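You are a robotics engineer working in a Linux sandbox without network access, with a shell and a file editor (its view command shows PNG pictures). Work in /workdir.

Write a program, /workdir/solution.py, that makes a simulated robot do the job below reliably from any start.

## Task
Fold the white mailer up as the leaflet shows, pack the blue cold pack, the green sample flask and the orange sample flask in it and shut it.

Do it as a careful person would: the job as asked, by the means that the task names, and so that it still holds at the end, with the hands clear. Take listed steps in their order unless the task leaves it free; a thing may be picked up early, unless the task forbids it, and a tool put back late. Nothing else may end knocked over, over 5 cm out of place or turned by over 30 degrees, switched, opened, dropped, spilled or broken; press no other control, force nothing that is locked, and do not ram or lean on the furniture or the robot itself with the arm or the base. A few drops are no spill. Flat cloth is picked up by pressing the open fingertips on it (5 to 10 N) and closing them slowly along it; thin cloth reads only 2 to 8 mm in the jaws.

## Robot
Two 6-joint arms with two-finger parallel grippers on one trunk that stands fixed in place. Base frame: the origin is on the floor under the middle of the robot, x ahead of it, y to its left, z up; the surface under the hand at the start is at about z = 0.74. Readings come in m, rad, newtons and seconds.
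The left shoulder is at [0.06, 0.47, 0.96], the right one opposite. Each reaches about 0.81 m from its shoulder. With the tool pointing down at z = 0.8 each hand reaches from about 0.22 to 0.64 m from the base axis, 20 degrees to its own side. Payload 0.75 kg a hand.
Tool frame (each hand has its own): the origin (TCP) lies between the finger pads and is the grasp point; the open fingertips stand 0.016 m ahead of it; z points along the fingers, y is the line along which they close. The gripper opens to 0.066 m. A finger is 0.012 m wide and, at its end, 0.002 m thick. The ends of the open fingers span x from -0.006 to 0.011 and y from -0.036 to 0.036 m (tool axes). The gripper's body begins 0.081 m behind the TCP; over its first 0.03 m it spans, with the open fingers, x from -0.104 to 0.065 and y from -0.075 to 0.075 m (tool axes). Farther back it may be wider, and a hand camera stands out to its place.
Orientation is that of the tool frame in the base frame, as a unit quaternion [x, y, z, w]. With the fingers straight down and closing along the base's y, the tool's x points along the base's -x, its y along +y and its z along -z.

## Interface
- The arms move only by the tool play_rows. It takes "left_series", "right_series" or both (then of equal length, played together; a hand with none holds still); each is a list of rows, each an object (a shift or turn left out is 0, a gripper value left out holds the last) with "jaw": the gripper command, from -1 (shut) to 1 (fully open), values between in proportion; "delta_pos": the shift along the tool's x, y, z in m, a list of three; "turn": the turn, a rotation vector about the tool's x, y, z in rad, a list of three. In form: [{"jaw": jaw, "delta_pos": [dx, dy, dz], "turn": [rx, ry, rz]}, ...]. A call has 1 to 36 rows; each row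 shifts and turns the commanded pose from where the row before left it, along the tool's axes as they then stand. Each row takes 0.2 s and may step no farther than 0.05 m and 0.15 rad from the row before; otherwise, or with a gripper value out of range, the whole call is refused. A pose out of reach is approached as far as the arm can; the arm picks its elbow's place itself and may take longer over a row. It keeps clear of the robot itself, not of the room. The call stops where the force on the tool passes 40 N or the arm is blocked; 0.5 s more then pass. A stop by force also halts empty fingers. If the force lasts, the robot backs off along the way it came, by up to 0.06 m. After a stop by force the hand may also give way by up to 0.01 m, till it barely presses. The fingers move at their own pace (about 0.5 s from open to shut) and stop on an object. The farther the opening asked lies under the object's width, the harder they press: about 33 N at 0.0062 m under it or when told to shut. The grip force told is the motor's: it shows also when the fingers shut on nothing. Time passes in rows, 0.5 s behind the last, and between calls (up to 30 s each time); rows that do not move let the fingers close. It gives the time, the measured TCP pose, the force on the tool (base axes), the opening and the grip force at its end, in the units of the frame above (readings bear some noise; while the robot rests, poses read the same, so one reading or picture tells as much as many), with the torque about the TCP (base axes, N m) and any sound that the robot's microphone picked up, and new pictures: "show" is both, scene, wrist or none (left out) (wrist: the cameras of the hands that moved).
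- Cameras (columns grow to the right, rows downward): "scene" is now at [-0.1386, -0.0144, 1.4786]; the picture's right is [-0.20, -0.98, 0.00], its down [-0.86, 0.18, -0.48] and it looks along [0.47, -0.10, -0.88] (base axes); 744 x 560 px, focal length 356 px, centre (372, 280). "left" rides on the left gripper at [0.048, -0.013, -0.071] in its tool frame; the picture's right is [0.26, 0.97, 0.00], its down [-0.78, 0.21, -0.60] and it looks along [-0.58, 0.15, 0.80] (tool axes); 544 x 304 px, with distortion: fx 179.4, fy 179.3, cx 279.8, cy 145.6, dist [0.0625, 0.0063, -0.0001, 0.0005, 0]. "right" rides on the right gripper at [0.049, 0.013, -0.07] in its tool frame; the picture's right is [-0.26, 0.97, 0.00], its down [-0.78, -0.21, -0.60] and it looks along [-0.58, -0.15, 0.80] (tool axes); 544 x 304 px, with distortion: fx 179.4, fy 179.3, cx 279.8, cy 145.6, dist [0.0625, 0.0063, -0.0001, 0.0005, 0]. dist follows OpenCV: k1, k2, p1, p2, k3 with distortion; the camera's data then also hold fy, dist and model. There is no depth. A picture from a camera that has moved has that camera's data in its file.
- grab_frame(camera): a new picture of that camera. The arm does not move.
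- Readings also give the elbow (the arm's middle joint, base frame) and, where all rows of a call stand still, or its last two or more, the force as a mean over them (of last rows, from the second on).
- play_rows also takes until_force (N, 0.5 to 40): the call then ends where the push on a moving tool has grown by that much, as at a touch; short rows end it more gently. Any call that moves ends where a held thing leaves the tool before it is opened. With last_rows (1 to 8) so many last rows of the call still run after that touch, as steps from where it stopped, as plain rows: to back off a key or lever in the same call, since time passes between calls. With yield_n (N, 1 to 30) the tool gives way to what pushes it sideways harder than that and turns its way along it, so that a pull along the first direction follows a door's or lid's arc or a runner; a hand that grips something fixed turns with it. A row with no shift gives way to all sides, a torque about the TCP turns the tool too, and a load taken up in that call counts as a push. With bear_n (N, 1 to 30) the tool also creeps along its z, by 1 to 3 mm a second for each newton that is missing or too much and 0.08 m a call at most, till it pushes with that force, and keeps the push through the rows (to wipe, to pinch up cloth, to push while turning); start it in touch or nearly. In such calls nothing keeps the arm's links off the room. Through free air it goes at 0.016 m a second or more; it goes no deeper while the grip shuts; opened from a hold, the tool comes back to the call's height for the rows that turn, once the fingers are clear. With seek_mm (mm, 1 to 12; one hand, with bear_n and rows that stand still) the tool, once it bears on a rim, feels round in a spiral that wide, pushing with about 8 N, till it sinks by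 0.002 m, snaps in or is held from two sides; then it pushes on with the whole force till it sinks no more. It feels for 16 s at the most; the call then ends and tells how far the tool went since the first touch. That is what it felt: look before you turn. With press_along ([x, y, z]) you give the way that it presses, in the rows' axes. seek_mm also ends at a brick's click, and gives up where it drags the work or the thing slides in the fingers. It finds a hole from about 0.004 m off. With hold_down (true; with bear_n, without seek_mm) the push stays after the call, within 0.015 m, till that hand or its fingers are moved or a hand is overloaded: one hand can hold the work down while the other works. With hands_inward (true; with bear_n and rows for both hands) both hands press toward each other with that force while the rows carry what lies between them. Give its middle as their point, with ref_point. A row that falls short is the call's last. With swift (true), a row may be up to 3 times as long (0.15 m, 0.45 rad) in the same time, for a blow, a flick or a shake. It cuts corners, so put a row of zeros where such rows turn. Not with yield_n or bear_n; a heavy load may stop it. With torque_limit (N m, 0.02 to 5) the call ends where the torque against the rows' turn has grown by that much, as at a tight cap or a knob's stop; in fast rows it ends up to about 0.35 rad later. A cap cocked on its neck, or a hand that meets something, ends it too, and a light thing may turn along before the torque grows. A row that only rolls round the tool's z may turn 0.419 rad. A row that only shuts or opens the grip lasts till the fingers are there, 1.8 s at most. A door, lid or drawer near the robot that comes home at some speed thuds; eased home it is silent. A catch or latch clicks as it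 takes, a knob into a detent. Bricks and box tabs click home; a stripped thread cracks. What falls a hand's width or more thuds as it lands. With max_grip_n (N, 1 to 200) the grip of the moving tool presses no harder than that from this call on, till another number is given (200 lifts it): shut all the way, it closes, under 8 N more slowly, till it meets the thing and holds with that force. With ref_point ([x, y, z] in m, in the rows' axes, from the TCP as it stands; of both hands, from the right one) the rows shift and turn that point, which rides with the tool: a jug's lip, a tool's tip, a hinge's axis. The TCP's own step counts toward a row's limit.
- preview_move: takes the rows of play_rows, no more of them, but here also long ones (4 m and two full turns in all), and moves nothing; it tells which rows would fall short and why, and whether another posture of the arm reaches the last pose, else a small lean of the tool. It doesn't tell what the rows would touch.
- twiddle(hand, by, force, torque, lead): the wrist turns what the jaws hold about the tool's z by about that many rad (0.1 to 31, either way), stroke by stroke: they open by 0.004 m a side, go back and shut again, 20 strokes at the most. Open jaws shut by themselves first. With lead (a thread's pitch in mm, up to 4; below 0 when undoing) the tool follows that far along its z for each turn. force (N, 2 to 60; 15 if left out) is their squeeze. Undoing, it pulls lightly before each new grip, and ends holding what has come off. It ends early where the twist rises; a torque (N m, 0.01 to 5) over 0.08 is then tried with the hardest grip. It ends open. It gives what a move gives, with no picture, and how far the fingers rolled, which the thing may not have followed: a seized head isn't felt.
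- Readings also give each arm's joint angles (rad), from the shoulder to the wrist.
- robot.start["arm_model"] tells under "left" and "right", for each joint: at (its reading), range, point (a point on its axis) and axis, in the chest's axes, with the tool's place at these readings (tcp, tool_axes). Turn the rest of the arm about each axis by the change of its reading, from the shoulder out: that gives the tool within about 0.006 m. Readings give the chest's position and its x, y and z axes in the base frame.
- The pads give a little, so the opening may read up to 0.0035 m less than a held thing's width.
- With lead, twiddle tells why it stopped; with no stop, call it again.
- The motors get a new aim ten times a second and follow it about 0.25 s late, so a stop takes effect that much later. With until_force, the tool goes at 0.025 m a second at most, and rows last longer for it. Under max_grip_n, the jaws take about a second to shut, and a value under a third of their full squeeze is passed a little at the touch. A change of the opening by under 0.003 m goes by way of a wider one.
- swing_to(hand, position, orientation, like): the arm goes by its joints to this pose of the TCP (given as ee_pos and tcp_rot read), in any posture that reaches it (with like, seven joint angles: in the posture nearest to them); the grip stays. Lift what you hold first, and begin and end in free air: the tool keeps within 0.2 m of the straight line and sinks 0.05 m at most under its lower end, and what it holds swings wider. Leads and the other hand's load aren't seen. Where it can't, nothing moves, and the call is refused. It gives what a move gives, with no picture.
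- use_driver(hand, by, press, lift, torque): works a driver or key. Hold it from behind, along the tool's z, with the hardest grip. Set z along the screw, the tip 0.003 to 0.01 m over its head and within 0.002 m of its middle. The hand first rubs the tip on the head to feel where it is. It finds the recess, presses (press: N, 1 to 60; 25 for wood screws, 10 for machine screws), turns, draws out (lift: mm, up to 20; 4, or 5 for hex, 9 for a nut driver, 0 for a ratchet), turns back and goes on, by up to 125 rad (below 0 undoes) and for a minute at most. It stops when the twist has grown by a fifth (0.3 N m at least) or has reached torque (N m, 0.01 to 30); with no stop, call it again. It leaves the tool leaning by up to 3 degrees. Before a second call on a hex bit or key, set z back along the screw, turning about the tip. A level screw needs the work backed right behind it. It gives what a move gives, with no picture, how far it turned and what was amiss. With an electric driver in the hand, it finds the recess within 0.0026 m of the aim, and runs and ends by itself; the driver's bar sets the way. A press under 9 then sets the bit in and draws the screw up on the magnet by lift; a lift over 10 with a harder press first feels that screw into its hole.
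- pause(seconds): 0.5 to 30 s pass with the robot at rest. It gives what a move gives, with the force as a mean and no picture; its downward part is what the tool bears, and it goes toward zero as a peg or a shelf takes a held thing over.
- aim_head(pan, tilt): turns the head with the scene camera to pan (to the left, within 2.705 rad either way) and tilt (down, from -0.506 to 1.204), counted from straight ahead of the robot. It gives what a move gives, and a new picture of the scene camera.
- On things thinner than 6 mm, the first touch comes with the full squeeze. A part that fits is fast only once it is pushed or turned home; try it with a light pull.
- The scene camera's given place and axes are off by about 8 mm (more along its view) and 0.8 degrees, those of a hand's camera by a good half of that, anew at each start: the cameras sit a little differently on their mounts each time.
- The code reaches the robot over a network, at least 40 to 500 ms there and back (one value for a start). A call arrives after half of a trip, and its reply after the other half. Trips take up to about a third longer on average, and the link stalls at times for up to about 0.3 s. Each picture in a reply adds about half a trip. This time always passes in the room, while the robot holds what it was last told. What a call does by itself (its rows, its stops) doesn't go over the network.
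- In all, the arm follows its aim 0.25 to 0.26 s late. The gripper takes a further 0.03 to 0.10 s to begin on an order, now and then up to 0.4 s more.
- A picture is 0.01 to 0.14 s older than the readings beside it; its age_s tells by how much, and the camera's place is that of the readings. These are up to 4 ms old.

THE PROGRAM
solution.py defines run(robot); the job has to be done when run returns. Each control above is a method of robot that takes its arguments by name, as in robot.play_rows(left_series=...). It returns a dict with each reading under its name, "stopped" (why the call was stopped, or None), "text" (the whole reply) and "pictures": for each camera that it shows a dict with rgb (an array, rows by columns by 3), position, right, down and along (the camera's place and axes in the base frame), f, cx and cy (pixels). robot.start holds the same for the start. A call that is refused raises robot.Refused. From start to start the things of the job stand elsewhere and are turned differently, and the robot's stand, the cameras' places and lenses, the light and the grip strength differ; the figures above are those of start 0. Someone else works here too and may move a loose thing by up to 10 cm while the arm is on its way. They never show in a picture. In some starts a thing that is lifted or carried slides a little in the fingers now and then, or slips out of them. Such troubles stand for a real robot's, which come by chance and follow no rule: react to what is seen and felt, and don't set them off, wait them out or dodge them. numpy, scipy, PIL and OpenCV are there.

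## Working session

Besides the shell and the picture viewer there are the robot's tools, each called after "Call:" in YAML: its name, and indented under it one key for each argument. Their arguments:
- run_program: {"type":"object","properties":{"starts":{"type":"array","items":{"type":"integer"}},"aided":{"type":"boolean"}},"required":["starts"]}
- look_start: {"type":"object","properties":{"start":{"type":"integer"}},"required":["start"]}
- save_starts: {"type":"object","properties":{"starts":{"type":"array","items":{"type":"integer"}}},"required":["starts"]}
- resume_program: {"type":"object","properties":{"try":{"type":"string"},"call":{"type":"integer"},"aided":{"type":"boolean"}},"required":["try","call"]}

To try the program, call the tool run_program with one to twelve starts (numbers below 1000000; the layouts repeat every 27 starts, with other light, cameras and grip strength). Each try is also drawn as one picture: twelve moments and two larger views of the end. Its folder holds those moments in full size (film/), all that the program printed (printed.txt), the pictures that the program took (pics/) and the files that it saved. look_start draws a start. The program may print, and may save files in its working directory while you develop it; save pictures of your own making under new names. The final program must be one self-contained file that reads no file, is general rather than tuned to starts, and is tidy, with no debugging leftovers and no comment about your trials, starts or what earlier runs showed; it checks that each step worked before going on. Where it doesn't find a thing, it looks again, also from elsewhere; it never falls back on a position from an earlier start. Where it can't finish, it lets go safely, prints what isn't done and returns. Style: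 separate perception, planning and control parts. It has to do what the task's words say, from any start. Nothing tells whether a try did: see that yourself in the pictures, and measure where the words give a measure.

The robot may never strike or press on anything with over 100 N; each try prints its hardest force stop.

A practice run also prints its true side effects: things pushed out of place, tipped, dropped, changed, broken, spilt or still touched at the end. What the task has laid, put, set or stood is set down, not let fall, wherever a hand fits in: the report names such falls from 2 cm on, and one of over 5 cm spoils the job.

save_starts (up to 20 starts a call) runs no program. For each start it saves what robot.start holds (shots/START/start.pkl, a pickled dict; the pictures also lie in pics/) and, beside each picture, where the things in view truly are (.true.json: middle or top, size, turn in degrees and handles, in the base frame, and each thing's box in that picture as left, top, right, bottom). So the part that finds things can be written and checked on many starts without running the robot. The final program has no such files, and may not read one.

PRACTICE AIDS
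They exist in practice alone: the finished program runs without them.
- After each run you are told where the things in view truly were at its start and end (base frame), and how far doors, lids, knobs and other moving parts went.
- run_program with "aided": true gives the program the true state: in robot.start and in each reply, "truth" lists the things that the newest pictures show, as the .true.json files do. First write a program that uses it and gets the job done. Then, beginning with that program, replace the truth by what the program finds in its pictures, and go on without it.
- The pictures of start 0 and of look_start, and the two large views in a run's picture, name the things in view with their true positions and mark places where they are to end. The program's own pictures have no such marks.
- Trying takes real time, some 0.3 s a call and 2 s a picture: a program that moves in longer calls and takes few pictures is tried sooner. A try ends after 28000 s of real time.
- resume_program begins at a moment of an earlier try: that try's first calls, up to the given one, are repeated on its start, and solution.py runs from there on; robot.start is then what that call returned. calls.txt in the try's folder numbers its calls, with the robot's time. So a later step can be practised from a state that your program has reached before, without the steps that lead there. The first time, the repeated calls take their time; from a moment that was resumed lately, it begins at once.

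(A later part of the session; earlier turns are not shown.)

```bash
cd /workdir; wc src/*.py; cat src/0_head.py src/1_model.py
```

```text
  112   366  2959 src/0_head.py
  168  1027  7811 src/1_model.py
  205  1346 10748 src/2a_percept.py
  196  1237 10129 src/2b_track.py
   99   626  5051 src/3_kin.py
  252  1234 10749 src/4_ctrl.py
  354  2521 17991 src/5_plan.py
  669  2953 31369 src/6_job.py
 2055 11310 96807 total
"""Fold the white mailer, pack the cold pack and both flasks into it, and shut it.

Parts: geometry, the mailer's model, perception, kinematics, control, planning, and the job.
Lengths are metres and angles of creases and turns are degrees. Poses are 4 x 4 matrices.
The mailer's own frame lies on the table under the middle of its floor: u points to the
lid, v to the left and w up.
"""
import itertools
import re

import cv2
import numpy as np
from scipy import ndimage, optimize, spatial
from scipy.spatial.transform import Rotation

TABLE = 0.74
HANDS = ("left", "right")
MM = 0.001


class Trouble(Exception):
    """A step of the job that could not be done."""


def require(condition, complaint):
    if not condition:
        raise Trouble(complaint)


# ----------------------------------------------------------------------------------------
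# Geometry
# ----------------------------------------------------------------------------------------

X, Y, Z = np.eye(3)
NONE = np.zeros(3)


def unit(v):
    v = np.asarray(v, float)
    return v / np.linalg.norm(v, axis=-1, keepdims=True)


def cos_sin(degrees):
    return np.array([np.cos(np.radians(degrees)), np.sin(np.radians(degrees))])


def bearing(way):
    return np.degrees(np.arctan2(way[1], way[0]))


def between(start, end, count):
    """So many even steps after start, up to end."""
    return np.linspace(start, end, count + 1)[1:]


def from_rotvec(v):
    return cv2.Rodrigues(np.asarray(v, float))[0]


def to_rotvec(matrix):
    return Rotation.from_matrix(matrix).as_rotvec()


def turn(axis, degrees):
    return from_rotvec(np.asarray(axis, float) * np.radians(degrees))


def frame(position=(0, 0, 0), rotation=np.eye(3)):
    pose = np.eye(4)
    pose[:3, :3], pose[:3, 3] = rotation, position
    return pose


def inverse(pose):
    return frame(-pose[:3, :3].T @ pose[:3, 3], pose[:3, :3].T)


def carry(pose, points):
    return np.asarray(points, float) @ pose[:3, :3].T + pose[:3, 3]


def shifted(pose, by):
    return frame(pose[:3, 3] + by, pose[:3, :3])


def nudged(pose, step):
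    """The pose shifted by step[:3] and turned about its own origin by step[3:]."""
    return frame(pose[:3, 3] + step[:3], from_rotvec(step[3:]) @ pose[:3, :3])


def about(point, axis, degrees):
    """The motion that turns about an axis through a point."""
    rotation = turn(axis, degrees)
    return frame(point - rotation @ point, rotation)


def gap(start, end):
    """The step that nudges start to end."""
    return np.r_[end[:3, 3] - start[:3, 3], to_rotvec(end[:3, :3] @ start[:3, :3].T)]


def on_table(place):
    """The pose of a place (x, y, yaw) on the table."""
    return frame([place[0], place[1], TABLE], turn(Z, place[2]))


def wrap(degrees, period=360):
    return (degrees + period / 2) % period - period / 2


def close_to(place, other, mm, degrees):
    return np.hypot(*np.subtract(place, other)[:2]) < mm * MM and abs(wrap(place[2] - other[2])) < degrees


# ----------------------------------------------------------------------------------------
# The mailer's model
# ----------------------------------------------------------------------------------------

CARD = 3 * MM

# The left half of the flat blank's outline as (u, v) in mm; None marks a slit between panels.
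HALF_OUTLINE = [
    (316.5, 0), (316.5, 58), (314, 68), (308, 74), (299, 76.5), (249, 77.5), (249, 82), (241, 82),
    (220, 146.5), (185, 146.5), (172, 141), (160, 132), (150, 121), (143, 110), (138, 97), (136, 82), None,
    (131, 90), (131, 121), (117, 144.5), (66, 144.5), None,
    (60, 150), (60, 168), (56.5, 170), (56, 175), (53, 248.5),
    (-53, 248.5), (-56, 175), (-56.5, 170), (-60, 168), (-60, 150), None,
    (-66, 144.5), (-117, 144.5), (-131, 121), (-131, 90), (-134, 90), (-134, 15)]


def flat_polygon():
    half = np.array([corner for corner in HALF_OUTLINE if corner]) * MM
    return np.vstack([half, half[::-1] * [1, -1]])


def flat_edges(spacing=4):
    """Points along the flat blank's upper rim, with the rim's outward normals."""
    points, normals = [], []
    for start, end in zip(HALF_OUTLINE, HALF_OUTLINE[1:]):
        if start is None or end is None or np.hypot(*np.subtract(end, start)) < 6:
            continue
        along = np.subtract(end, start)
        count = int(max(1, np.hypot(*along) // spacing))
        for share in (np.arange(count) + 0.5) / count:
            u, v = start + share * along
            for side in (1, -1):
                points.append([u * MM, side * v * MM, CARD - 0.2 * MM])
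                normals.append(unit([along[1], -side * along[0], 0]))
    return np.array(points), np.array(normals)


def mirrored(corners):
    return corners + [(u, -v) for u, v in corners[::-1]]


def lay_out_panels():
    """Each panel's parent, its outline in the flat blank, and the way it extends from its crease.

    An outline begins and ends on the panel's crease. Parents come before their children.
    """
    panels = {"floor": (None, mirrored([(-59, 93), (59, 93)]), None),
              "front": ("floor", mirrored([(-59, 90), (-134, 90)]), -X),
              "back": ("floor", mirrored([(59, 90), (134, 90)]), X),
              "lid": ("back", mirrored([(134, 82), (249, 82)]), X),
              "flap": ("lid", mirrored([(249, 77.5), (299, 76.5), (308, 74), (314, 68), (316.5, 58)]), X)}
    ear = [(62, 90), (62, 141), (66, 144.5), (117, 144.5), (131, 121), (131, 90)]
    wing = [(136, 82), (138, 97), (143, 110), (150, 121), (160, 132), (172, 141), (185, 146.5), (220, 146.5), (241, 82)]
    for side, sign in SIDES.items():
        for name, parent, outline in (
                ("front ear", "front", [(-u, v) for u, v in ear]), ("back ear", "back", ear), ("wing", "lid", wing),
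                ("outer", "floor", [(-60, 93), (-60, 168), (60, 168), (60, 93)]),
                ("top", side + " outer", [(-56.5, 168), (-56, 175), (56, 175), (56.5, 168)]),
                ("inner", side + " top", [(-56, 175), (-53, 248.5), (53, 248.5), (56, 175)])):
            panels[f"{side} {name}"] = (parent, [(u, sign * v) for u, v in outline], sign * Y)
    return {name: (parent, np.array(outline) * MM, way) for name, (parent, outline, way) in panels.items()}


SIDES = {"left": 1, "right": -1}
PANELS = lay_out_panels()


def outward_normals(outline):
    normals = unit(np.roll(outline, -1, 0) - outline)[:, ::-1] * [1, -1]
    return normals * np.sign(((outline - outline.mean(0)) * normals).sum(1))[:, None]


NORMALS = {panel: outward_normals(outline) for panel, (_, outline, _) in PANELS.items()}


def beyond_outline(panel, points):
    """How far points of the flat blank lie outside a panel's outline."""
    return (points[:, :2] @ NORMALS[panel].T - (PANELS[panel][1] * NORMALS[panel]).sum(1)).max(1)


def rim_points(panel, spacing=6 * MM):
    """Points along a panel's outline in the flat blank, with the outline's outward normals."""
    outline, points, normals = PANELS[panel][1], [], []
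    for start, end, normal in zip(outline, np.roll(outline, -1, 0), NORMALS[panel]):
        count = int(np.linalg.norm(end - start) // spacing)
        points += [[*(start + (i + 0.5) / count * (end - start)), CARD / 2] for i in range(count)]
        normals += [[*normal, 0]] * count
    return np.array(points), np.array(normals)


RIMS = {panel: rim_points(panel) for panel in PANELS}


class Mailer:
    """The mailer's state: its place (x, y, yaw) on the table and how far each crease is folded."""

    def __init__(self, place, folds=()):
        self.place = np.array(place, float)
        self.folds = {**dict.fromkeys(list(PANELS)[1:], 0.0), **dict(folds)}
        self._poses = {"floor": on_table(self.place)}

    def with_folds(self, folds):
        return Mailer(self.place, {**self.folds, **folds})

    def at(self, place):
        return Mailer(place, self.folds)

    def pose(self, panel="floor"):
        """The pose that carries a panel's points from the flat blank to where they are."""
        if panel not in self._poses:
            parent, outline, way = PANELS[panel]
            crease = about(np.r_[outline[0], CARD / 2], np.array([way[1], -way[0], 0]), self.folds[panel])
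            self._poses[panel] = self.pose(parent) @ crease
        return self._poses[panel]

    def corners(self, panel):
        outline = PANELS[panel][1]
        return carry(self.pose(panel), np.c_[outline, np.full(len(outline), CARD / 2)])

    def point(self, u, v, w=0, panel="floor"):
        """Where a point of a panel is, given in mm in the flat blank."""
        return carry(self.pose(panel), np.array([u, v, w]) * MM)

    def distance(self, panel, points):
        """About how far points are from a panel; negative inside it."""
        local = carry(inverse(self.pose(panel)), points)
        beside, above = beyond_outline(panel, local), abs(local[:, 2] - CARD / 2) - CARD / 2
        return np.hypot(np.maximum(beside, 0), np.maximum(above, 0)) + np.minimum(np.maximum(beside, above), 0)

    def first_hits(self, eye, points):
        """Per point, how far along the ray from the eye to it a panel is first met: 1 is at the point."""
        nearest = np.full(len(points), np.inf)
        for panel in PANELS:
            to_panel = inverse(self.pose(panel))
            start = carry(to_panel, eye)
            rays = carry(to_panel, points) - start
            share = (CARD / 2 - start[2]) / (rays[:, 2] + 1e-12)
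            hit = (share > 0) & (beyond_outline(panel, start + share[:, None] * rays) < 0)
            nearest = np.where(hit, np.minimum(nearest, share), nearest)
        return nearest


class Item:
    """A flat thing to pack: its sizes in mm, its hue and the least share of it that shows that hue.

    A place (x, y, yaw) of it gives its middle and the way of its length, toward the cap.
    """

    def __init__(self, name, length, width, height, cap, hue, least_colour):
        self.name, self.hue, self.least_colour = name, hue, least_colour
        self.length, self.width, self.height, self.cap = length * MM, width * MM, height * MM, cap * MM

    def __str__(self):
        return self.name

    def bodies(self, place, base=0.0):
        end = self.length / 2
        blocks = [(-end, end - self.cap, self.width / 2), (end - self.cap, end, self.cap / 2)]
        return [carry(on_table(place), [[x, y, base + z] for x in (start, stop) for y in (-side, side)
                                        for z in (2 * MM, self.height - MM)]) for start, stop, side in blocks if side]


COLD_PACK = Item("the blue cold pack", 90, 55, 17, 0, (-0.86, 0.50), 0.6)
GREEN_FLASK = Item("the green sample flask", 82, 45, 18, 16, (-0.74, -0.67), 0.1)
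ORANGE_FLASK = Item("the orange sample flask", 82, 45, 18, 16, (0.68, -0.73), 0.1)
ITEMS = (COLD_PACK, GREEN_FLASK, ORANGE_FLASK)
```

```bash
cd /workdir; cat src/4_ctrl.py
```

```text
# ----------------------------------------------------------------------------------------
# Control
# ----------------------------------------------------------------------------------------

ROW_TIME = 0.2
SHUT, OPEN, FULL_GRIP = 0, 66, 200
ROW_SHIFT, ROW_TURN, ROWS_PER_CALL = 0.042, 0.135, 36
DOWN = np.diag([-1.0, 1.0, -1.0])
TIP = np.array([0.004, 0, 0.017])


def hand_pose(position, heading=0, lean=0, toward=0, point=TIP):
    """The tool's pose with its point at a position.

    The hand's camera looks along the bearing heading and the jaws close across it; the
    fingers lean from straight down toward the bearing toward.
    """
    rotation = turn(turn(Z, toward) @ -Y, lean) @ turn(Z, heading) @ DOWN
    return frame(position - rotation @ point, rotation)


def fingertip(side, width=OPEN):
    """One fingertip in the tool's frame, with the jaws so many mm apart."""
    return TIP + side * width * MM / 2 * Y


def jaw_command(width):
    return float(np.clip(2 * width * MM / OPENING - 1, -1, 1))


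class Arm:
    """One arm: where it is, where it is meant to go, and the rows queued for it.

    The joints are soft and have friction. So the motors are aimed ahead of the goal: by the
    friction's dead band in the direction of travel, and by the give that yields a wanted push.
    Openings of the jaws are given in mm.
    """

    STIFFNESS = np.array([43, 265, 227, 10.4, 37, 10.4])
    DEAD_BAND = np.array([5, 10, 6, 2, 2, 4]) * 1e-3

    def __init__(self, hand, start):
        self.hand, self.chain = hand, Chain(start, hand)
        self.pushing_point, self.holds = TIP, None
        self.take(start)
        self.resync()

    def take(self, reply):
        rotation = Rotation.from_quat(reply[self.hand + "_tcp_rot"]).as_matrix()
        self.read = frame(reply[self.hand + "_ee_pos"], rotation)
        self.q = self.chain.read_joints(self.read, np.array(reply[self.hand + "_joint angles"])[Chain.JOINTS])
        self.force = np.array(reply[self.hand + "_ft_force"])
        self.width = reply[self.hand + "_grip_width"] / MM

    def resync(self):
        """Take the place where the arm has got to as its goal and as the motors' aim."""
        self.sent_q = self.aim_q = self.goal_q = self.q
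        self.lead, self.push, self.rows = np.zeros(6), np.zeros(3), []

    def drop_rows(self):
        """Forget the queued rows, and take the place where the arm has got to as its goal."""
        self.rows, self.goal_q, self.aim_q = [], self.q, self.sent_q
        self.lead, self.push = np.zeros(6), np.zeros(3)

    @property
    def pose(self):
        return self.chain.true_pose(self.q)

    @property
    def tip(self):
        return carry(self.pose, TIP)

    @property
    def goal(self):
        return self.chain.true_pose(self.goal_q)

    def _step(self, q, jaw=None):
        """Queue one step of the goal; it takes more than one row only where one is too short."""
        self.lead = np.clip(self.lead + 3 * (q - self.goal_q), -self.DEAD_BAND, self.DEAD_BAND)
        self.goal_q = q
        pose, jacobian, _ = self.chain.links(q)
        wrench = np.r_[self.push, np.cross(pose[:3, :3] @ self.pushing_point, self.push)]
        start, end = self.aim_q, q + self.lead + jacobian.T @ wrench / self.STIFFNESS
        step = gap(self.chain.read_pose(start), self.chain.read_pose(end))
        count = int(max(np.linalg.norm(step[:3]) / 0.048, np.linalg.norm(step[3:]) / 0.146)) + 1
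        self.rows += [(start + share * (end - start), jaw) for share in np.arange(1, count + 1) / count]
        self.aim_q = end

    def send(self, count):
        """The first queued rows in the robot's form, as steps from the motors' last aim."""
        series = []
        for aim_q, jaw in self.rows[:count]:
            while True:
                step = inverse(self.chain.read_pose(self.sent_q)) @ self.chain.read_pose(aim_q)
                shift, rotation = step[:3, 3], to_rotvec(step[:3, :3])
                if np.linalg.norm(shift) < 0.0495 and np.linalg.norm(rotation) < 0.149:
                    break
                aim_q = 0.9 * aim_q + 0.1 * self.sent_q
            self.sent_q = aim_q
            series.append({"delta_pos": shift.tolist(), "turn": rotation.tolist(),
                           **({} if jaw is None else {"jaw": jaw_command(jaw)})})
        return series

    def line(self, pose, speed=0.15, jaw=None, push=None, rows=1):
        """Queue a straight move of the tool, along which its push changes to the given force."""
        start, first_push = self.goal, self.push
        step = gap(start, pose)
        count = int(np.ceil(max(np.linalg.norm(step[:3]) / (speed * ROW_TIME), np.linalg.norm(step[3:]) / ROW_TURN, rows)))
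        for share in np.arange(1, count + 1) / count:
            q, miss = self.chain.joints(nudged(start, share * step), self.goal_q)
            require(miss < 3 * MM, f"the {self.hand} hand cannot reach {pose[:3, 3].round(3)}")
            if push is not None:
                self.push = first_push + share * (push - first_push)
            self._step(q, jaw)
        return self

    def shift(self, by, **how):
        return self.line(shifted(self.goal, by), **how)

    def bear(self, push, rows=1):
        return self.line(self.goal, push=push, rows=rows)

    def swing(self, end, jaw=None):
        """Queue a move by the joints, through free air, to the joint angles end."""
        path = np.linspace(self.goal_q, end, 25)
        poses = [self.chain.read_pose(q) for q in path]
        steps = np.array([gap(a, b) for a, b in zip(poses, poses[1:])])
        rows = np.maximum(np.linalg.norm(steps[:, :3], axis=1) / ROW_SHIFT, np.linalg.norm(steps[:, 3:], axis=1) / ROW_TURN)
        rows = np.r_[0, np.cumsum(rows + 1e-6)]
        for at in np.linspace(0, rows[-1], int(rows[-1]) + 2)[1:]:
            self._step(np.array([np.interp(at, rows, joint) for joint in path.T]), jaw)
        return self

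    def wait(self, rows=1, jaw=None):
        self.rows += [(self.aim_q, jaw)] * rows
        return self

    def learn(self, share):
        """Put a share of what the last free move fell short by down to the motors' aim."""
        self.sent_q = self.aim_q = self.aim_q - share * (self.goal_q - self.q)
        self.lead = np.clip(self.lead + 3 * (self.goal_q - self.q), -self.DEAD_BAND, self.DEAD_BAND)

    def miss(self):
        return np.linalg.norm(self.tip - carry(self.goal, TIP))

    def parts(self):
        return self.chain.parts(self.q, self.width)


def keep_in_step(*arms):
    count = max(len(arm.rows) for arm in arms)
    for arm in arms:
        arm.wait(count - len(arm.rows))


class Rig:
    """Both arms and the cameras."""

    def __init__(self, robot):
        self.robot, self.clicks = robot, 0
        self.arms = {hand: Arm(hand, robot.start) for hand in HANDS}
        pictures = robot.start["pictures"]
        self.mounts = {hand: find_mount(pictures[hand], inverse(arm.read) @ told_pose(pictures[hand]))
                       for hand, arm in self.arms.items()}
        self.scene_pose = told_pose(pictures["scene"])

    def _send(self, arms, options):
        series = {arm.hand + "_series": arm.send(ROWS_PER_CALL) for arm in arms}
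        reply = self.robot.play_rows(**series, **options)
        self.clicks += reply["text"].count("click")
        for arm in self.arms.values():
            arm.take(reply)
        return reply

    def play(self, **options):
        """Play the queued rows of both arms. Returns why they were stopped, or None."""
        moving = [arm for arm in self.arms.values() if arm.rows]
        keep_in_step(*moving)
        for _ in range(len(moving[0].rows) + 8):
            reply = self._send(moving, options)
            stopped, done = reply["stopped"], ROWS_PER_CALL
            short = re.search(r"(left|right) hand out of reach\D*(\d+)", reply["text"])
            if stopped and "left the tool" not in stopped:
                break
            if stopped:
                # Card that springs off the fingers ends a call too, and slackens both arms: go on from there.
                done = int(re.search(r"row (\d+)", stopped)[1]) - 1
                for arm in self.arms.values():
                    arm.sent_q = arm.q
                    arm.wait()
                    if arm not in moving:
                        self._send([arm.wait()], {})
                        arm.rows = []
            elif short:
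                done = int(short[2])
                for arm in moving:
                    arm.sent_q = arm.q if arm.hand == short[1] else arm.rows[done - 1][0]
            for arm in moving:
                arm.rows = arm.rows[done:]
            if not moving[0].rows:
                return None
        for arm in self.arms.values():
            arm.resync()
        return stopped

    def act(self, **options):
        """Play rows that nothing should stop."""
        stopped = self.play(**options)
        require(not stopped, f"a hand met something: {stopped}")

    def move(self, within=None):
        """Play rows that lead through free air; within is how many mm the fingertips may miss by."""
        moving = [arm for arm in self.arms.values() if arm.rows]
        for _ in range(4):
            self.act()
            off = [arm for arm in moving if within and arm.miss() > within * MM]
            for arm in moving:
                arm.learn(0.9 if arm in off else 0.3)
            if not off:
                return
            moving = [arm.shift(NONE) for arm in off]
        self.act()

    def press(self, arm, force, within=3):
        """Play the queued rows, then have an arm bear down with a force."""
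        for _ in range(4):
            if not arm.rows:
                if abs(force - arm.force[2]) < within:
                    return
                arm.bear(arm.push - np.clip(0.85 * (force - arm.force[2]), -12, 12) * Z)
            self.act()

    def follow(self, arm, strokes, speed=0.08, rows=1):
        """Lead a hand along strokes, with a halt after each. A stroke is a list of poses with openings."""
        for stroke in strokes:
            for pose, jaw in stroke:
                arm.line(pose, speed, jaw, rows=rows)
            self.act()

    def lower(self, arm, pose):
        """Lower a hand to a pose, or only till it touches down. A true touch is felt twice at one height."""
        for _ in range(4):
            height = arm.tip[2]
            arm.line(pose, 0.025)
            if not self.play(until_force=10) or height - arm.tip[2] < 3 * MM:
                return

    def view(self, camera):
        pose = self.scene_pose if camera == "scene" else self.arms[camera].pose @ self.mounts[camera]
        return View(self.robot.grab_frame(camera=camera)["pictures"][camera], pose)
```

```bash
cd /workdir; cat src/5_plan.py
```

```text
# ----------------------------------------------------------------------------------------
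# Planning
# ----------------------------------------------------------------------------------------

REST = {"left": hand_pose([0.32, 0.20, 0.96], -30), "right": hand_pose([0.36, -0.45, 0.95], 10)}

# Poses from which the hands' cameras see the flat blank in widely different postures.
SURVEY_POSES = {
    "left": [hand_pose([0.33, -0.13, 0.86], 0, 40, -30), hand_pose([0.33, -0.02, 0.84], -20, 30, -100),
             hand_pose([0.38, 0.00, 0.87], -90), hand_pose([0.41, 0.03, 0.87], 180, 35, -20),
             hand_pose([0.50, -0.04, 0.85], 180, 30, -80)],
    "right": [hand_pose([0.42, -0.28, 0.85], -130, 35, 60), hand_pose([0.41, -0.38, 0.86], 20, 20, 80),
              hand_pose([0.32, -0.12, 0.86], 50, 10, -100), hand_pose([0.40, -0.36, 0.84], 110, 15, -60),
              hand_pose([0.50, -0.20, 0.86], 170, 5, 30)]}

# Poses from which the hands' cameras overlook the table.
LOOKOUTS = {"left": [hand_pose([0.36, 0.10, 0.95], -20), hand_pose([0.52, 0.08, 0.93], -90, 10, -40)],
            "right": [hand_pose([0.42, -0.46, 0.93], 10), hand_pose([0.54, -0.38, 0.93], 90, 10, 10)]}

# Where the mailer has to lie for each part of the work to be within the hands' reach.
BACK_PLACE = (0.305, -0.215, 0)
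FRONT_PLACE = (0.345, -0.18, 0)
LEFT_WALL_PLACE = (0.305, -0.125, 0)
RIGHT_EARS_PLACE = (0.345, -0.07, 18)
RIGHT_WALL_PLACE = (0.345, -0.06, 3)
PACKING_PLACE = (0.34, -0.28, 0)
LID_PLACE = (0.36, -0.08, 0)

# Where each item is out of the folding's way, and where the right hand can pick it up.
PARKING = {COLD_PACK: (0.415, 0.115), GREEN_FLASK: (0.52, 0.05), ORANGE_FLASK: (0.47, -0.46)}
PICKING = {COLD_PACK: (0.38, -0.02), GREEN_FLASK: (0.38, -0.02), ORANGE_FLASK: (0.47, -0.42)}

# Where the box stands while an item goes in, and the item's v and the height of its underside there.
BERTHS = {COLD_PACK: (PACKING_PLACE, 24, 3), GREEN_FLASK: (PACKING_PLACE, -31, 3), ORANGE_FLASK: (LID_PLACE, 20, 20)}


def spot(place, u, v, w):
    """A point given in mm in the mailer's frame."""
    return carry(on_table(place), np.array([u, v, w]) * MM)


def axis(place, way):
    return turn(Z, place[2]) @ way


def over(place, u, v, w, heading=0, lean=0, toward=0, point=TIP):
    """A hand's pose, with its point and its bearings given in the mailer's frame."""
    return hand_pose(spot(place, u, v, w), place[2] + heading, lean, place[2] + toward, point)


def on_panel(mailer, panel, position, fingers, jaws, point=TIP):
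    """A hand's pose, with its point (mm) and the ways of its fingers and jaws given as in the flat blank."""
    z = unit(fingers)
    y = unit(jaws - z * (jaws @ z))
    rotation = np.stack([np.cross(y, z), y, z], 1)
    return mailer.pose(panel) @ frame(np.array(position) * MM - rotation @ point, rotation)


def moved(place, to):
    """The motion that takes the mailer from one place to another."""
    return on_table(to) @ inverse(on_table(place))


def tipped(place, u, degrees):
    """The motion that tips the mailer about a line across it; its far end rises if degrees are negative."""
    return about(spot(place, u, 0, 0), axis(place, Y), degrees)


# The blank's left end serves as a handle until the front wall stands.

HANDLE_FOLDS = {"left outer": 7, "left top": 14, "left inner": 35}


def at_left_end(place, fold, beyond, w):
    """The outer fingertip against the blank's left end, which it lifts by friction."""
    point = Mailer(place, {"left outer": fold}).point(0, 248.5 + beyond, w, "left outer")
    return hand_pose(point, place[2], 10, place[2] - 90, fingertip(1))


def under_left_end(place, v, w, lean):
    return over(place, 0, v, w, 0, lean, -90, fingertip(1))


def handle_grip(place, fold=50):
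    bent = Mailer(place, {"left top": fold / 2, "left inner": fold / 2})
    return hand_pose(bent.point(0, 223, 1.5, "left inner"), place[2], 90 - fold, place[2] - 90)


def under_lid(place, fold, aside=0):
    """Shut fingers that sweep the back wall up from under the lid."""
    slant = np.interp(fold, (20, 60, 85, 105), (-10, 10, 35, 55))
    radius, v = np.interp(fold, (60, 85, 105), (225, 190, 130)), np.interp(fold, (60, 120), (-50, -20))
    mailer = Mailer(place, {"back": fold})
    jaws = mailer.pose("back")[:3, :3].T @ axis(place, -X)
    return on_panel(mailer, "back", (59 + radius, v - aside, -6), np.r_[0, cos_sin(slant)], jaws)


def on_back_wall(place, fold):
    """Shut fingers that bend the back wall past upright, so that it stays up."""
    point = Mailer(place, {"back": fold}).point(125, -15, -2, "back")
    return hand_pose(point, place[2] + 90, np.interp(fold, (110, 142), (45, 17)), place[2] + 180)


def front_grip(place, fold, tip=0, lean=0):
    """A pinch on the front wall, with the mailer tipped back by tip."""
    pinch = on_panel(Mailer(place, {"front": fold}), "front", (-101, -58, 1.5), np.r_[cos_sin(lean), 0], -Z)
    return tipped(place, 59, tip) @ pinch


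def way_to_front(place):
    """Open jaws pass behind the robot's plate and around the front wall of the tipped mailer."""
    grip = front_grip(place, 30, 25)
    lower = carry(grip, fingertip(1))
    v = carry(inverse(on_table(place)), lower)[1] / MM
    return [shifted(grip, spot(place, u, v, w) - lower) for u, w in ((-135, 130), (-125, 68), (-100, 62))] + [grip]


# An ear is pushed in by shut fingers. A stroke gives its wall (-1 front, 1 back), its halts, and by
# the ear's fold the fingertips' height and the hand's heading, lean and toward as for the left side.
FRONT_EAR = (-1, (-35, 90, 158), [(60, 28, -90, 32, -90), (140, 28, -90, 38, -90)])
EAR_STROKES = {
    "left": [FRONT_EAR,
             (1, (-55, 20, 98), [(0, 27, -95, 49, -96), (50, 27, -95, 49, -90)]),
             (1, (25, 100, 152), [(55, 42, -158, 34, -42), (100, 30, -158, 34, -42)])],
    "right": [(1, (-50, 20, 100, 160), [(-50, 29, -95, 53, -97), (20, 29, -94, 54, -96), (55, 29, -89, 54, -93),
                                        (100, 37, -82, 54, -90), (130, 37, -62, 52, -72), (158, 37, -48, 54, -63)]),
              FRONT_EAR]}


def ear_stroke(place, sign, wall, halts, holds):
    """The pose from which to begin pushing an ear in, and the strokes that do it and come back out."""
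    def at(fold, radius=43):
        folds, *columns = np.transpose(holds)
        w, heading, lean, toward = (np.interp(fold, folds, column) for column in columns)
        cos, sin = cos_sin(fold)
        u, v = 59 - radius * sin + 5 * cos, 90 + radius * cos + 5 * sin
        return over(place, wall * u, sign * v, w, sign * heading, lean, sign * toward)

    outward = axis(place, sign * 0.06 * Y) + 0.04 * Z
    strokes = [[at(halts[0])]]
    strokes += [[at(fold) for fold in between(a, b, (b - a) // 14 + 1)] for a, b in zip(halts, halts[1:])]
    back = [at(fold, 48) for fold in (halts[-1] - 36, halts[-1] - 75) if fold > 50]
    strokes.append(back + [shifted(back[-1], outward)])
    return shifted(at(halts[0]), outward), [[(pose, SHUT) for pose in stroke] for stroke in strokes]


# A side wall is raised and rolled over by the outer fingertip. A step gives that fingertip's v and w,
# the hand's lean inward, the jaws' opening and the hand's heading as for the right side.
WALL_APPROACH = [[(275, 130, 44, 0, 90)], [(275, 15, 48, 0, 90)], [(228, 15, 48, 0, 90)]]
WALL_RAISING = [[(215, 36, 46, 0, 90)], [(185, 52, 44, 0, 95)], [(160, 54, 42, 0, 100)],
                [(141, 55, 40, 0, 110)], [(123, 67, 36, 0, 130)]]
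WALL_RAISED = {"left": [[(127, 95, 32, 0, 155)]], "right": [[(106, 74, 32, 0, 145)]]}
WALL_ROLLING = [[(108, 88, 25, 0, 165), (94, 88, 22, 30, 170)], [(80, 87, 20, 34, 175)], [(72, 80, 18, 36, 180)],
                [(62, 68, 15, 42, 180)], [(50, 44, 8, 50, 180)], [(54, 20, 0, 46, 180)]]
WALL_SEATING = [[(68, 26, 0, 40, 180)], [(74, 32, -4, 50, 180)], [(70, 15, -3, 62, 180)]]


def wall_strokes(place, sign, strokes):
    return [[(over(place, -10, sign * v, w, -sign * heading, lean, -sign * 90, fingertip(sign, jaw)), jaw)
             for v, w, lean, jaw, heading in stroke] for stroke in strokes]


def back_righting(place):
    """One finger draws the back wall upright while the other keeps the left wall up."""
    strokes = [[(30, 152, 92, 45, 0), (100, 152, 100, 48, 66)], [(100, 110, 112, 50, 66)], [(53, 110, 112, 50, 66)],
               [(44, 110, 112, 50, 66)], [(66, 112, 112, 50, 66), (66, 156, 98, 45, 66)], [(0, 156, 92, 42, 0)]]
    return [[(over(place, u, v, w, -90, lean, -90, fingertip(1, jaw)), jaw) for u, v, w, lean, jaw in stroke]
            for stroke in strokes] + wall_strokes(place, 1, [[(128, 86, 30, 0, 155)]])


def wall_grip(place, sign, w=48):
    """A grip from above on a finished side wall."""
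    return over(place, -12, sign * 89.5, w, 180)


def on_left_wall(place, w):
    """Both open fingertips on top of the left wall, with the hand clear of the lid's swing."""
    return over(place, -5, 90, w, 90, 35, -90, TIP - 4 * MM * X)


# A wing is swept round by one finger and creased between both. A step gives that fingertip's way
# ahead of the lid and its v, and the jaws' opening.
WING_SWEEP = [[(-30, 185, 0), (-30, 130, 0)], [(0, 130, 0), (24, 121, 10)], [(39, 107, 40), (45, 88, 66)],
              [(43, 66, 66), (35, 48, 66)]]
WING_CREASE = [[(24, 44, 46), (12, 44, 22), (1.5, 44, 0)], [(1.5, 44, 0)] * 3]
WING_RELEASE = [[(22, 44, 44), (40, 55, 66), (45, 90, 66), (45, 150, 66)]]


def beside_lid(mailer, sign, ahead, v, jaw, height=50, lean=56):
    cos, sin = cos_sin(lean)
    return on_panel(mailer, "lid", (134 + height, sign * v, 1.5 + ahead), (-cos, -sign * sin, 0), -sign * Z,
                    fingertip(-sign, jaw))


def wing_strokes(mailer, sign, strokes):
    return [[(beside_lid(mailer, sign, *step), step[2]) for step in stroke] for stroke in strokes]


def flap_grip(mailer, fold, radius=33):
    cos, sin = cos_sin(10)
    return on_panel(mailer.with_folds({"flap": fold}), "flap", (249 + radius, -25, 1.5), (-cos, sin, 0), Z)


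def tucking(mailer):
    """Strokes in which one finger keeps the flap bent as the other swings the lid down, and then shuts it."""
    def tilted(tilt, flap=0):
        return mailer.with_folds({"back": 87, "lid": tilt + 3, "flap": flap})

    def on_lid(tilt, radius, off):
        return tilted(tilt).point(134 + radius, -30, 1.5 - off, "lid")

    def on_flap(tilt, flap, radius):
        return tilted(tilt, flap).point(249 + radius, -30, -0.5, "flap")

    def jaws(lean):
        return axis(mailer.place, np.insert(cos_sin(lean), 1, 0)) * OPENING

    def span(front, rear):
        way = axis(-mailer.place, rear - front)
        pose = hand_pose((front + rear) / 2, mailer.place[2] + 90, bearing(way[::2]), mailer.place[2])
        return [(pose, np.linalg.norm(way) / MM)]

    first = mailer.folds["back"] + mailer.folds["lid"] - 90, mailer.folds["flap"], 0
    leading = [span(on_flap(tilt, flap, 50), on_flap(tilt, flap, 50) + jaws(lean))
               for tilt, flap, lean in (first, (12, 68, -5), (28, 78, -8))]
    bending = [span(on_flap(tilt, flap, 48), on_lid(tilt, radius, 1))
               for tilt, flap, radius in ((40, 90, 83), (46, 106, 82), (56, 108, 82), (68, 108, 82))]
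    letting, *shutting = [span(on_lid(tilt, radius, 2) - jaws(lean), on_lid(tilt, radius, 2))
                          for tilt, radius, lean in ((70, 84, 25), (80, 92, -8), (90, 92, -8))]
    return leading + bending + [letting], shutting


def surface(parts):
    """Points all over convex parts."""
    shares = np.linspace(0.2, 0.8, 4)[:, None, None]
    pairs = np.array([pair for part in parts for pair in itertools.combinations(part, 2)])
    return np.vstack([*parts, *(shares * pairs[:, 0] + (1 - shares) * pairs[:, 1])])


class Space:
    """The room that is left to one hand among the table, the robot, the mailer and the other hand."""

    WANTED, AMPLE = 0.025, 0.04

    def __init__(self, arm, other, mailer, jaw):
        load = [block((-46, 54), (-28, 28), (-6, 14))] if arm.holds in ITEMS else []
        self.arm, self.mailer, self.body = arm, mailer, surface(hand_parts(np.eye(4), jaw) + load)
        self.other = spatial.cKDTree(surface(other.parts()))
        corners = {panel: mailer.corners(panel) for panel in PANELS} if mailer else {}
        self.bounds = {panel: (at.min(0) - self.AMPLE, at.max(0) + self.AMPLE) for panel, at in corners.items()}

    def room(self, pose):
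        """How far the hand at a pose is from the mailer, the robot's plate and the other arm, if not amply."""
        points = carry(pose, self.body)
        least, most = points.min(0), points.max(0)
        rooms = [self.AMPLE, np.maximum(points[:, 0] - PLATE[-1, 0], points[:, 2] - PLATE[-1, 2]).min(),
                 self.other.query(points[::5], distance_upper_bound=0.06)[0].min() - 0.015]
        rooms += [self.mailer.distance(panel, points).min() for panel, (low, high) in self.bounds.items()
                  if (least < high).all() and (most > low).all()]
        return min(rooms)

    def _rooms(self, pose):
        """The room beside the hand, and that beyond an item's height under it."""
        return np.array([self.room(pose), carry(pose, self.body)[:, 2].min() - TABLE - 0.01])

    def _lack(self, start, end, ends, too_much=np.inf):
        """By how much the room falls short on a swing. It need only grow with the way from the route's ends."""
        worst, path = 0, np.linspace(start, end, int(abs(end - start).max() / 0.05) + 3)
        for q in itertools.chain(path[2::3], path[1::3], path[::3]):
            pose = self.arm.chain.true_pose(q)
            wanted = np.min([rooms - 4 * MM + 0.1 * np.linalg.norm(pose[:3, 3] - at) for at, rooms in ends], 0)
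            worst = max(worst, *(np.minimum(wanted, self.WANTED) - self._rooms(pose)))
            if worst >= too_much:
                break
        return worst

    def route(self, pose):
        """The joint angles by way of which the hand swings to a pose: the shortest way with room enough."""
        chain, side = self.arm.chain, SIDES[self.arm.hand] * Y
        start, end = self.arm.goal_q, chain.posture(pose)
        require(end is not None, f"the {self.arm.hand} hand cannot reach {pose[:3, 3].round(3)}")

        def ways_out(q):
            here = chain.true_pose(q)
            shifts = (-0.07 * here[:3, 2], 0.07 * Z, 0.09 * side + 0.03 * Z, 0.03 * Z - 0.05 * X, 0.15 * Z,
                      0.12 * Z - 0.08 * X, 0.16 * side + 0.12 * Z)
            tries = [chain.joints(shifted(here, by), q) for by in shifts]
            return [q] + [out for out, miss in tries if miss < MM and out[4] > 0.2]

        def length(way):
            return np.linalg.norm(np.diff(way, axis=0) * [1, 1, 0.7, 0.3, 0.4, 0.2], axis=1).sum()

        ends = [(at[:3, 3], self._rooms(at)) for at in (self.arm.goal, pose)]
        middles = [[], [chain.posture(REST[self.arm.hand])], [chain.posture(shifted(REST[self.arm.hand], 0.09 * Z))]]
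        ways = [[start, out, *middle, back, end] for out, middle, back
                in itertools.product(ways_out(start), middles, ways_out(end))]
        ways.sort(key=length)
        for allowed in np.array([1, 6, 12, 18, 24, np.inf]) * MM:
            clear = {}
            for way in ways:
                legs = {(id(a), id(b)): (a, b) for a, b in zip(way, way[1:]) if a is not b}
                for key, leg in legs.items():
                    if key not in clear and all(clear.get(other, True) for other in legs):
                        clear[key] = self._lack(*leg, ends, allowed) < allowed
                if all(clear.get(key) for key in legs):
                    return [b for _, b in legs.values()]

    def grasp(self, place):
        """The heading with which the hand best comes down over an item, or None if it cannot."""
        def merit(heading):
            poses = [hand_pose([*place[:2], TABLE + w * MM], heading) for w in (5, 50, 100)]
            if any(self.arm.chain.posture(pose) is None for pose in poses) or min(map(self.room, poses)) < 0.015:
                return -np.inf
            return -abs(wrap(heading - 130))

        heading = max((place[2], place[2] + 180), key=merit)
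        return heading if np.isfinite(merit(heading)) else None

    def drag(self, start, end):
        """The poses in which two fingertips on an item begin and end drawing it toward end, or None."""
        shoulder = self.arm.chain.shoulder[:2]
        away = bearing(start - shoulder)

        def at(position, twist):
            reach = np.linalg.norm(position - shoulder)
            lean = np.interp(reach, (0.55, 0.60, 0.64, 0.67, 0.70, 0.725), (0, 10, 20, 30, 40, 48))
            return hand_pose([*position, TABLE + 18 * MM], away + twist, lean, away)

        for share in (1, 0.7, 0.4):
            ways = []
            for twist in (0, 45, -45, 90, -90, 135, -135):
                poses = [at(position, twist) for position in (start, start + share * (end - start))]
                if all(self.arm.chain.posture(pose) is not None for pose in poses):
                    room = min(self.room(shifted(pose, lift * Z)) for pose in poses for lift in (0, 0.04))
                    ways.append((min(room, 0.03) - abs(twist) * MM / 20, poses))
            if ways:
                return max(ways, key=lambda way: way[0])[1]
        return None


def in_the_way(item, place, mailer):
    """Whether an item lies where the blank or a hand has to pass during the folding."""
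    points = surface(item.bodies(place))
    blanks = [Mailer(passing) for passing in np.linspace(mailer.place, BACK_PLACE, 3)]
    if min(blank.distance(panel, points).min() for blank in blanks for panel in PANELS) < 0.02:
        return True
    lanes = [(FRONT_PLACE, (-65, 0), (65, 255)), (FRONT_PLACE, (-70, 250), (22, 320)), (BACK_PLACE, (235, -260), (315, 0))]
    for origin, low, high in lanes:
        local = carry(inverse(on_table(origin)), points)[:, :2] / MM
        if ((local > low) & (local < high)).all(1).any():
            return True
    return False
```

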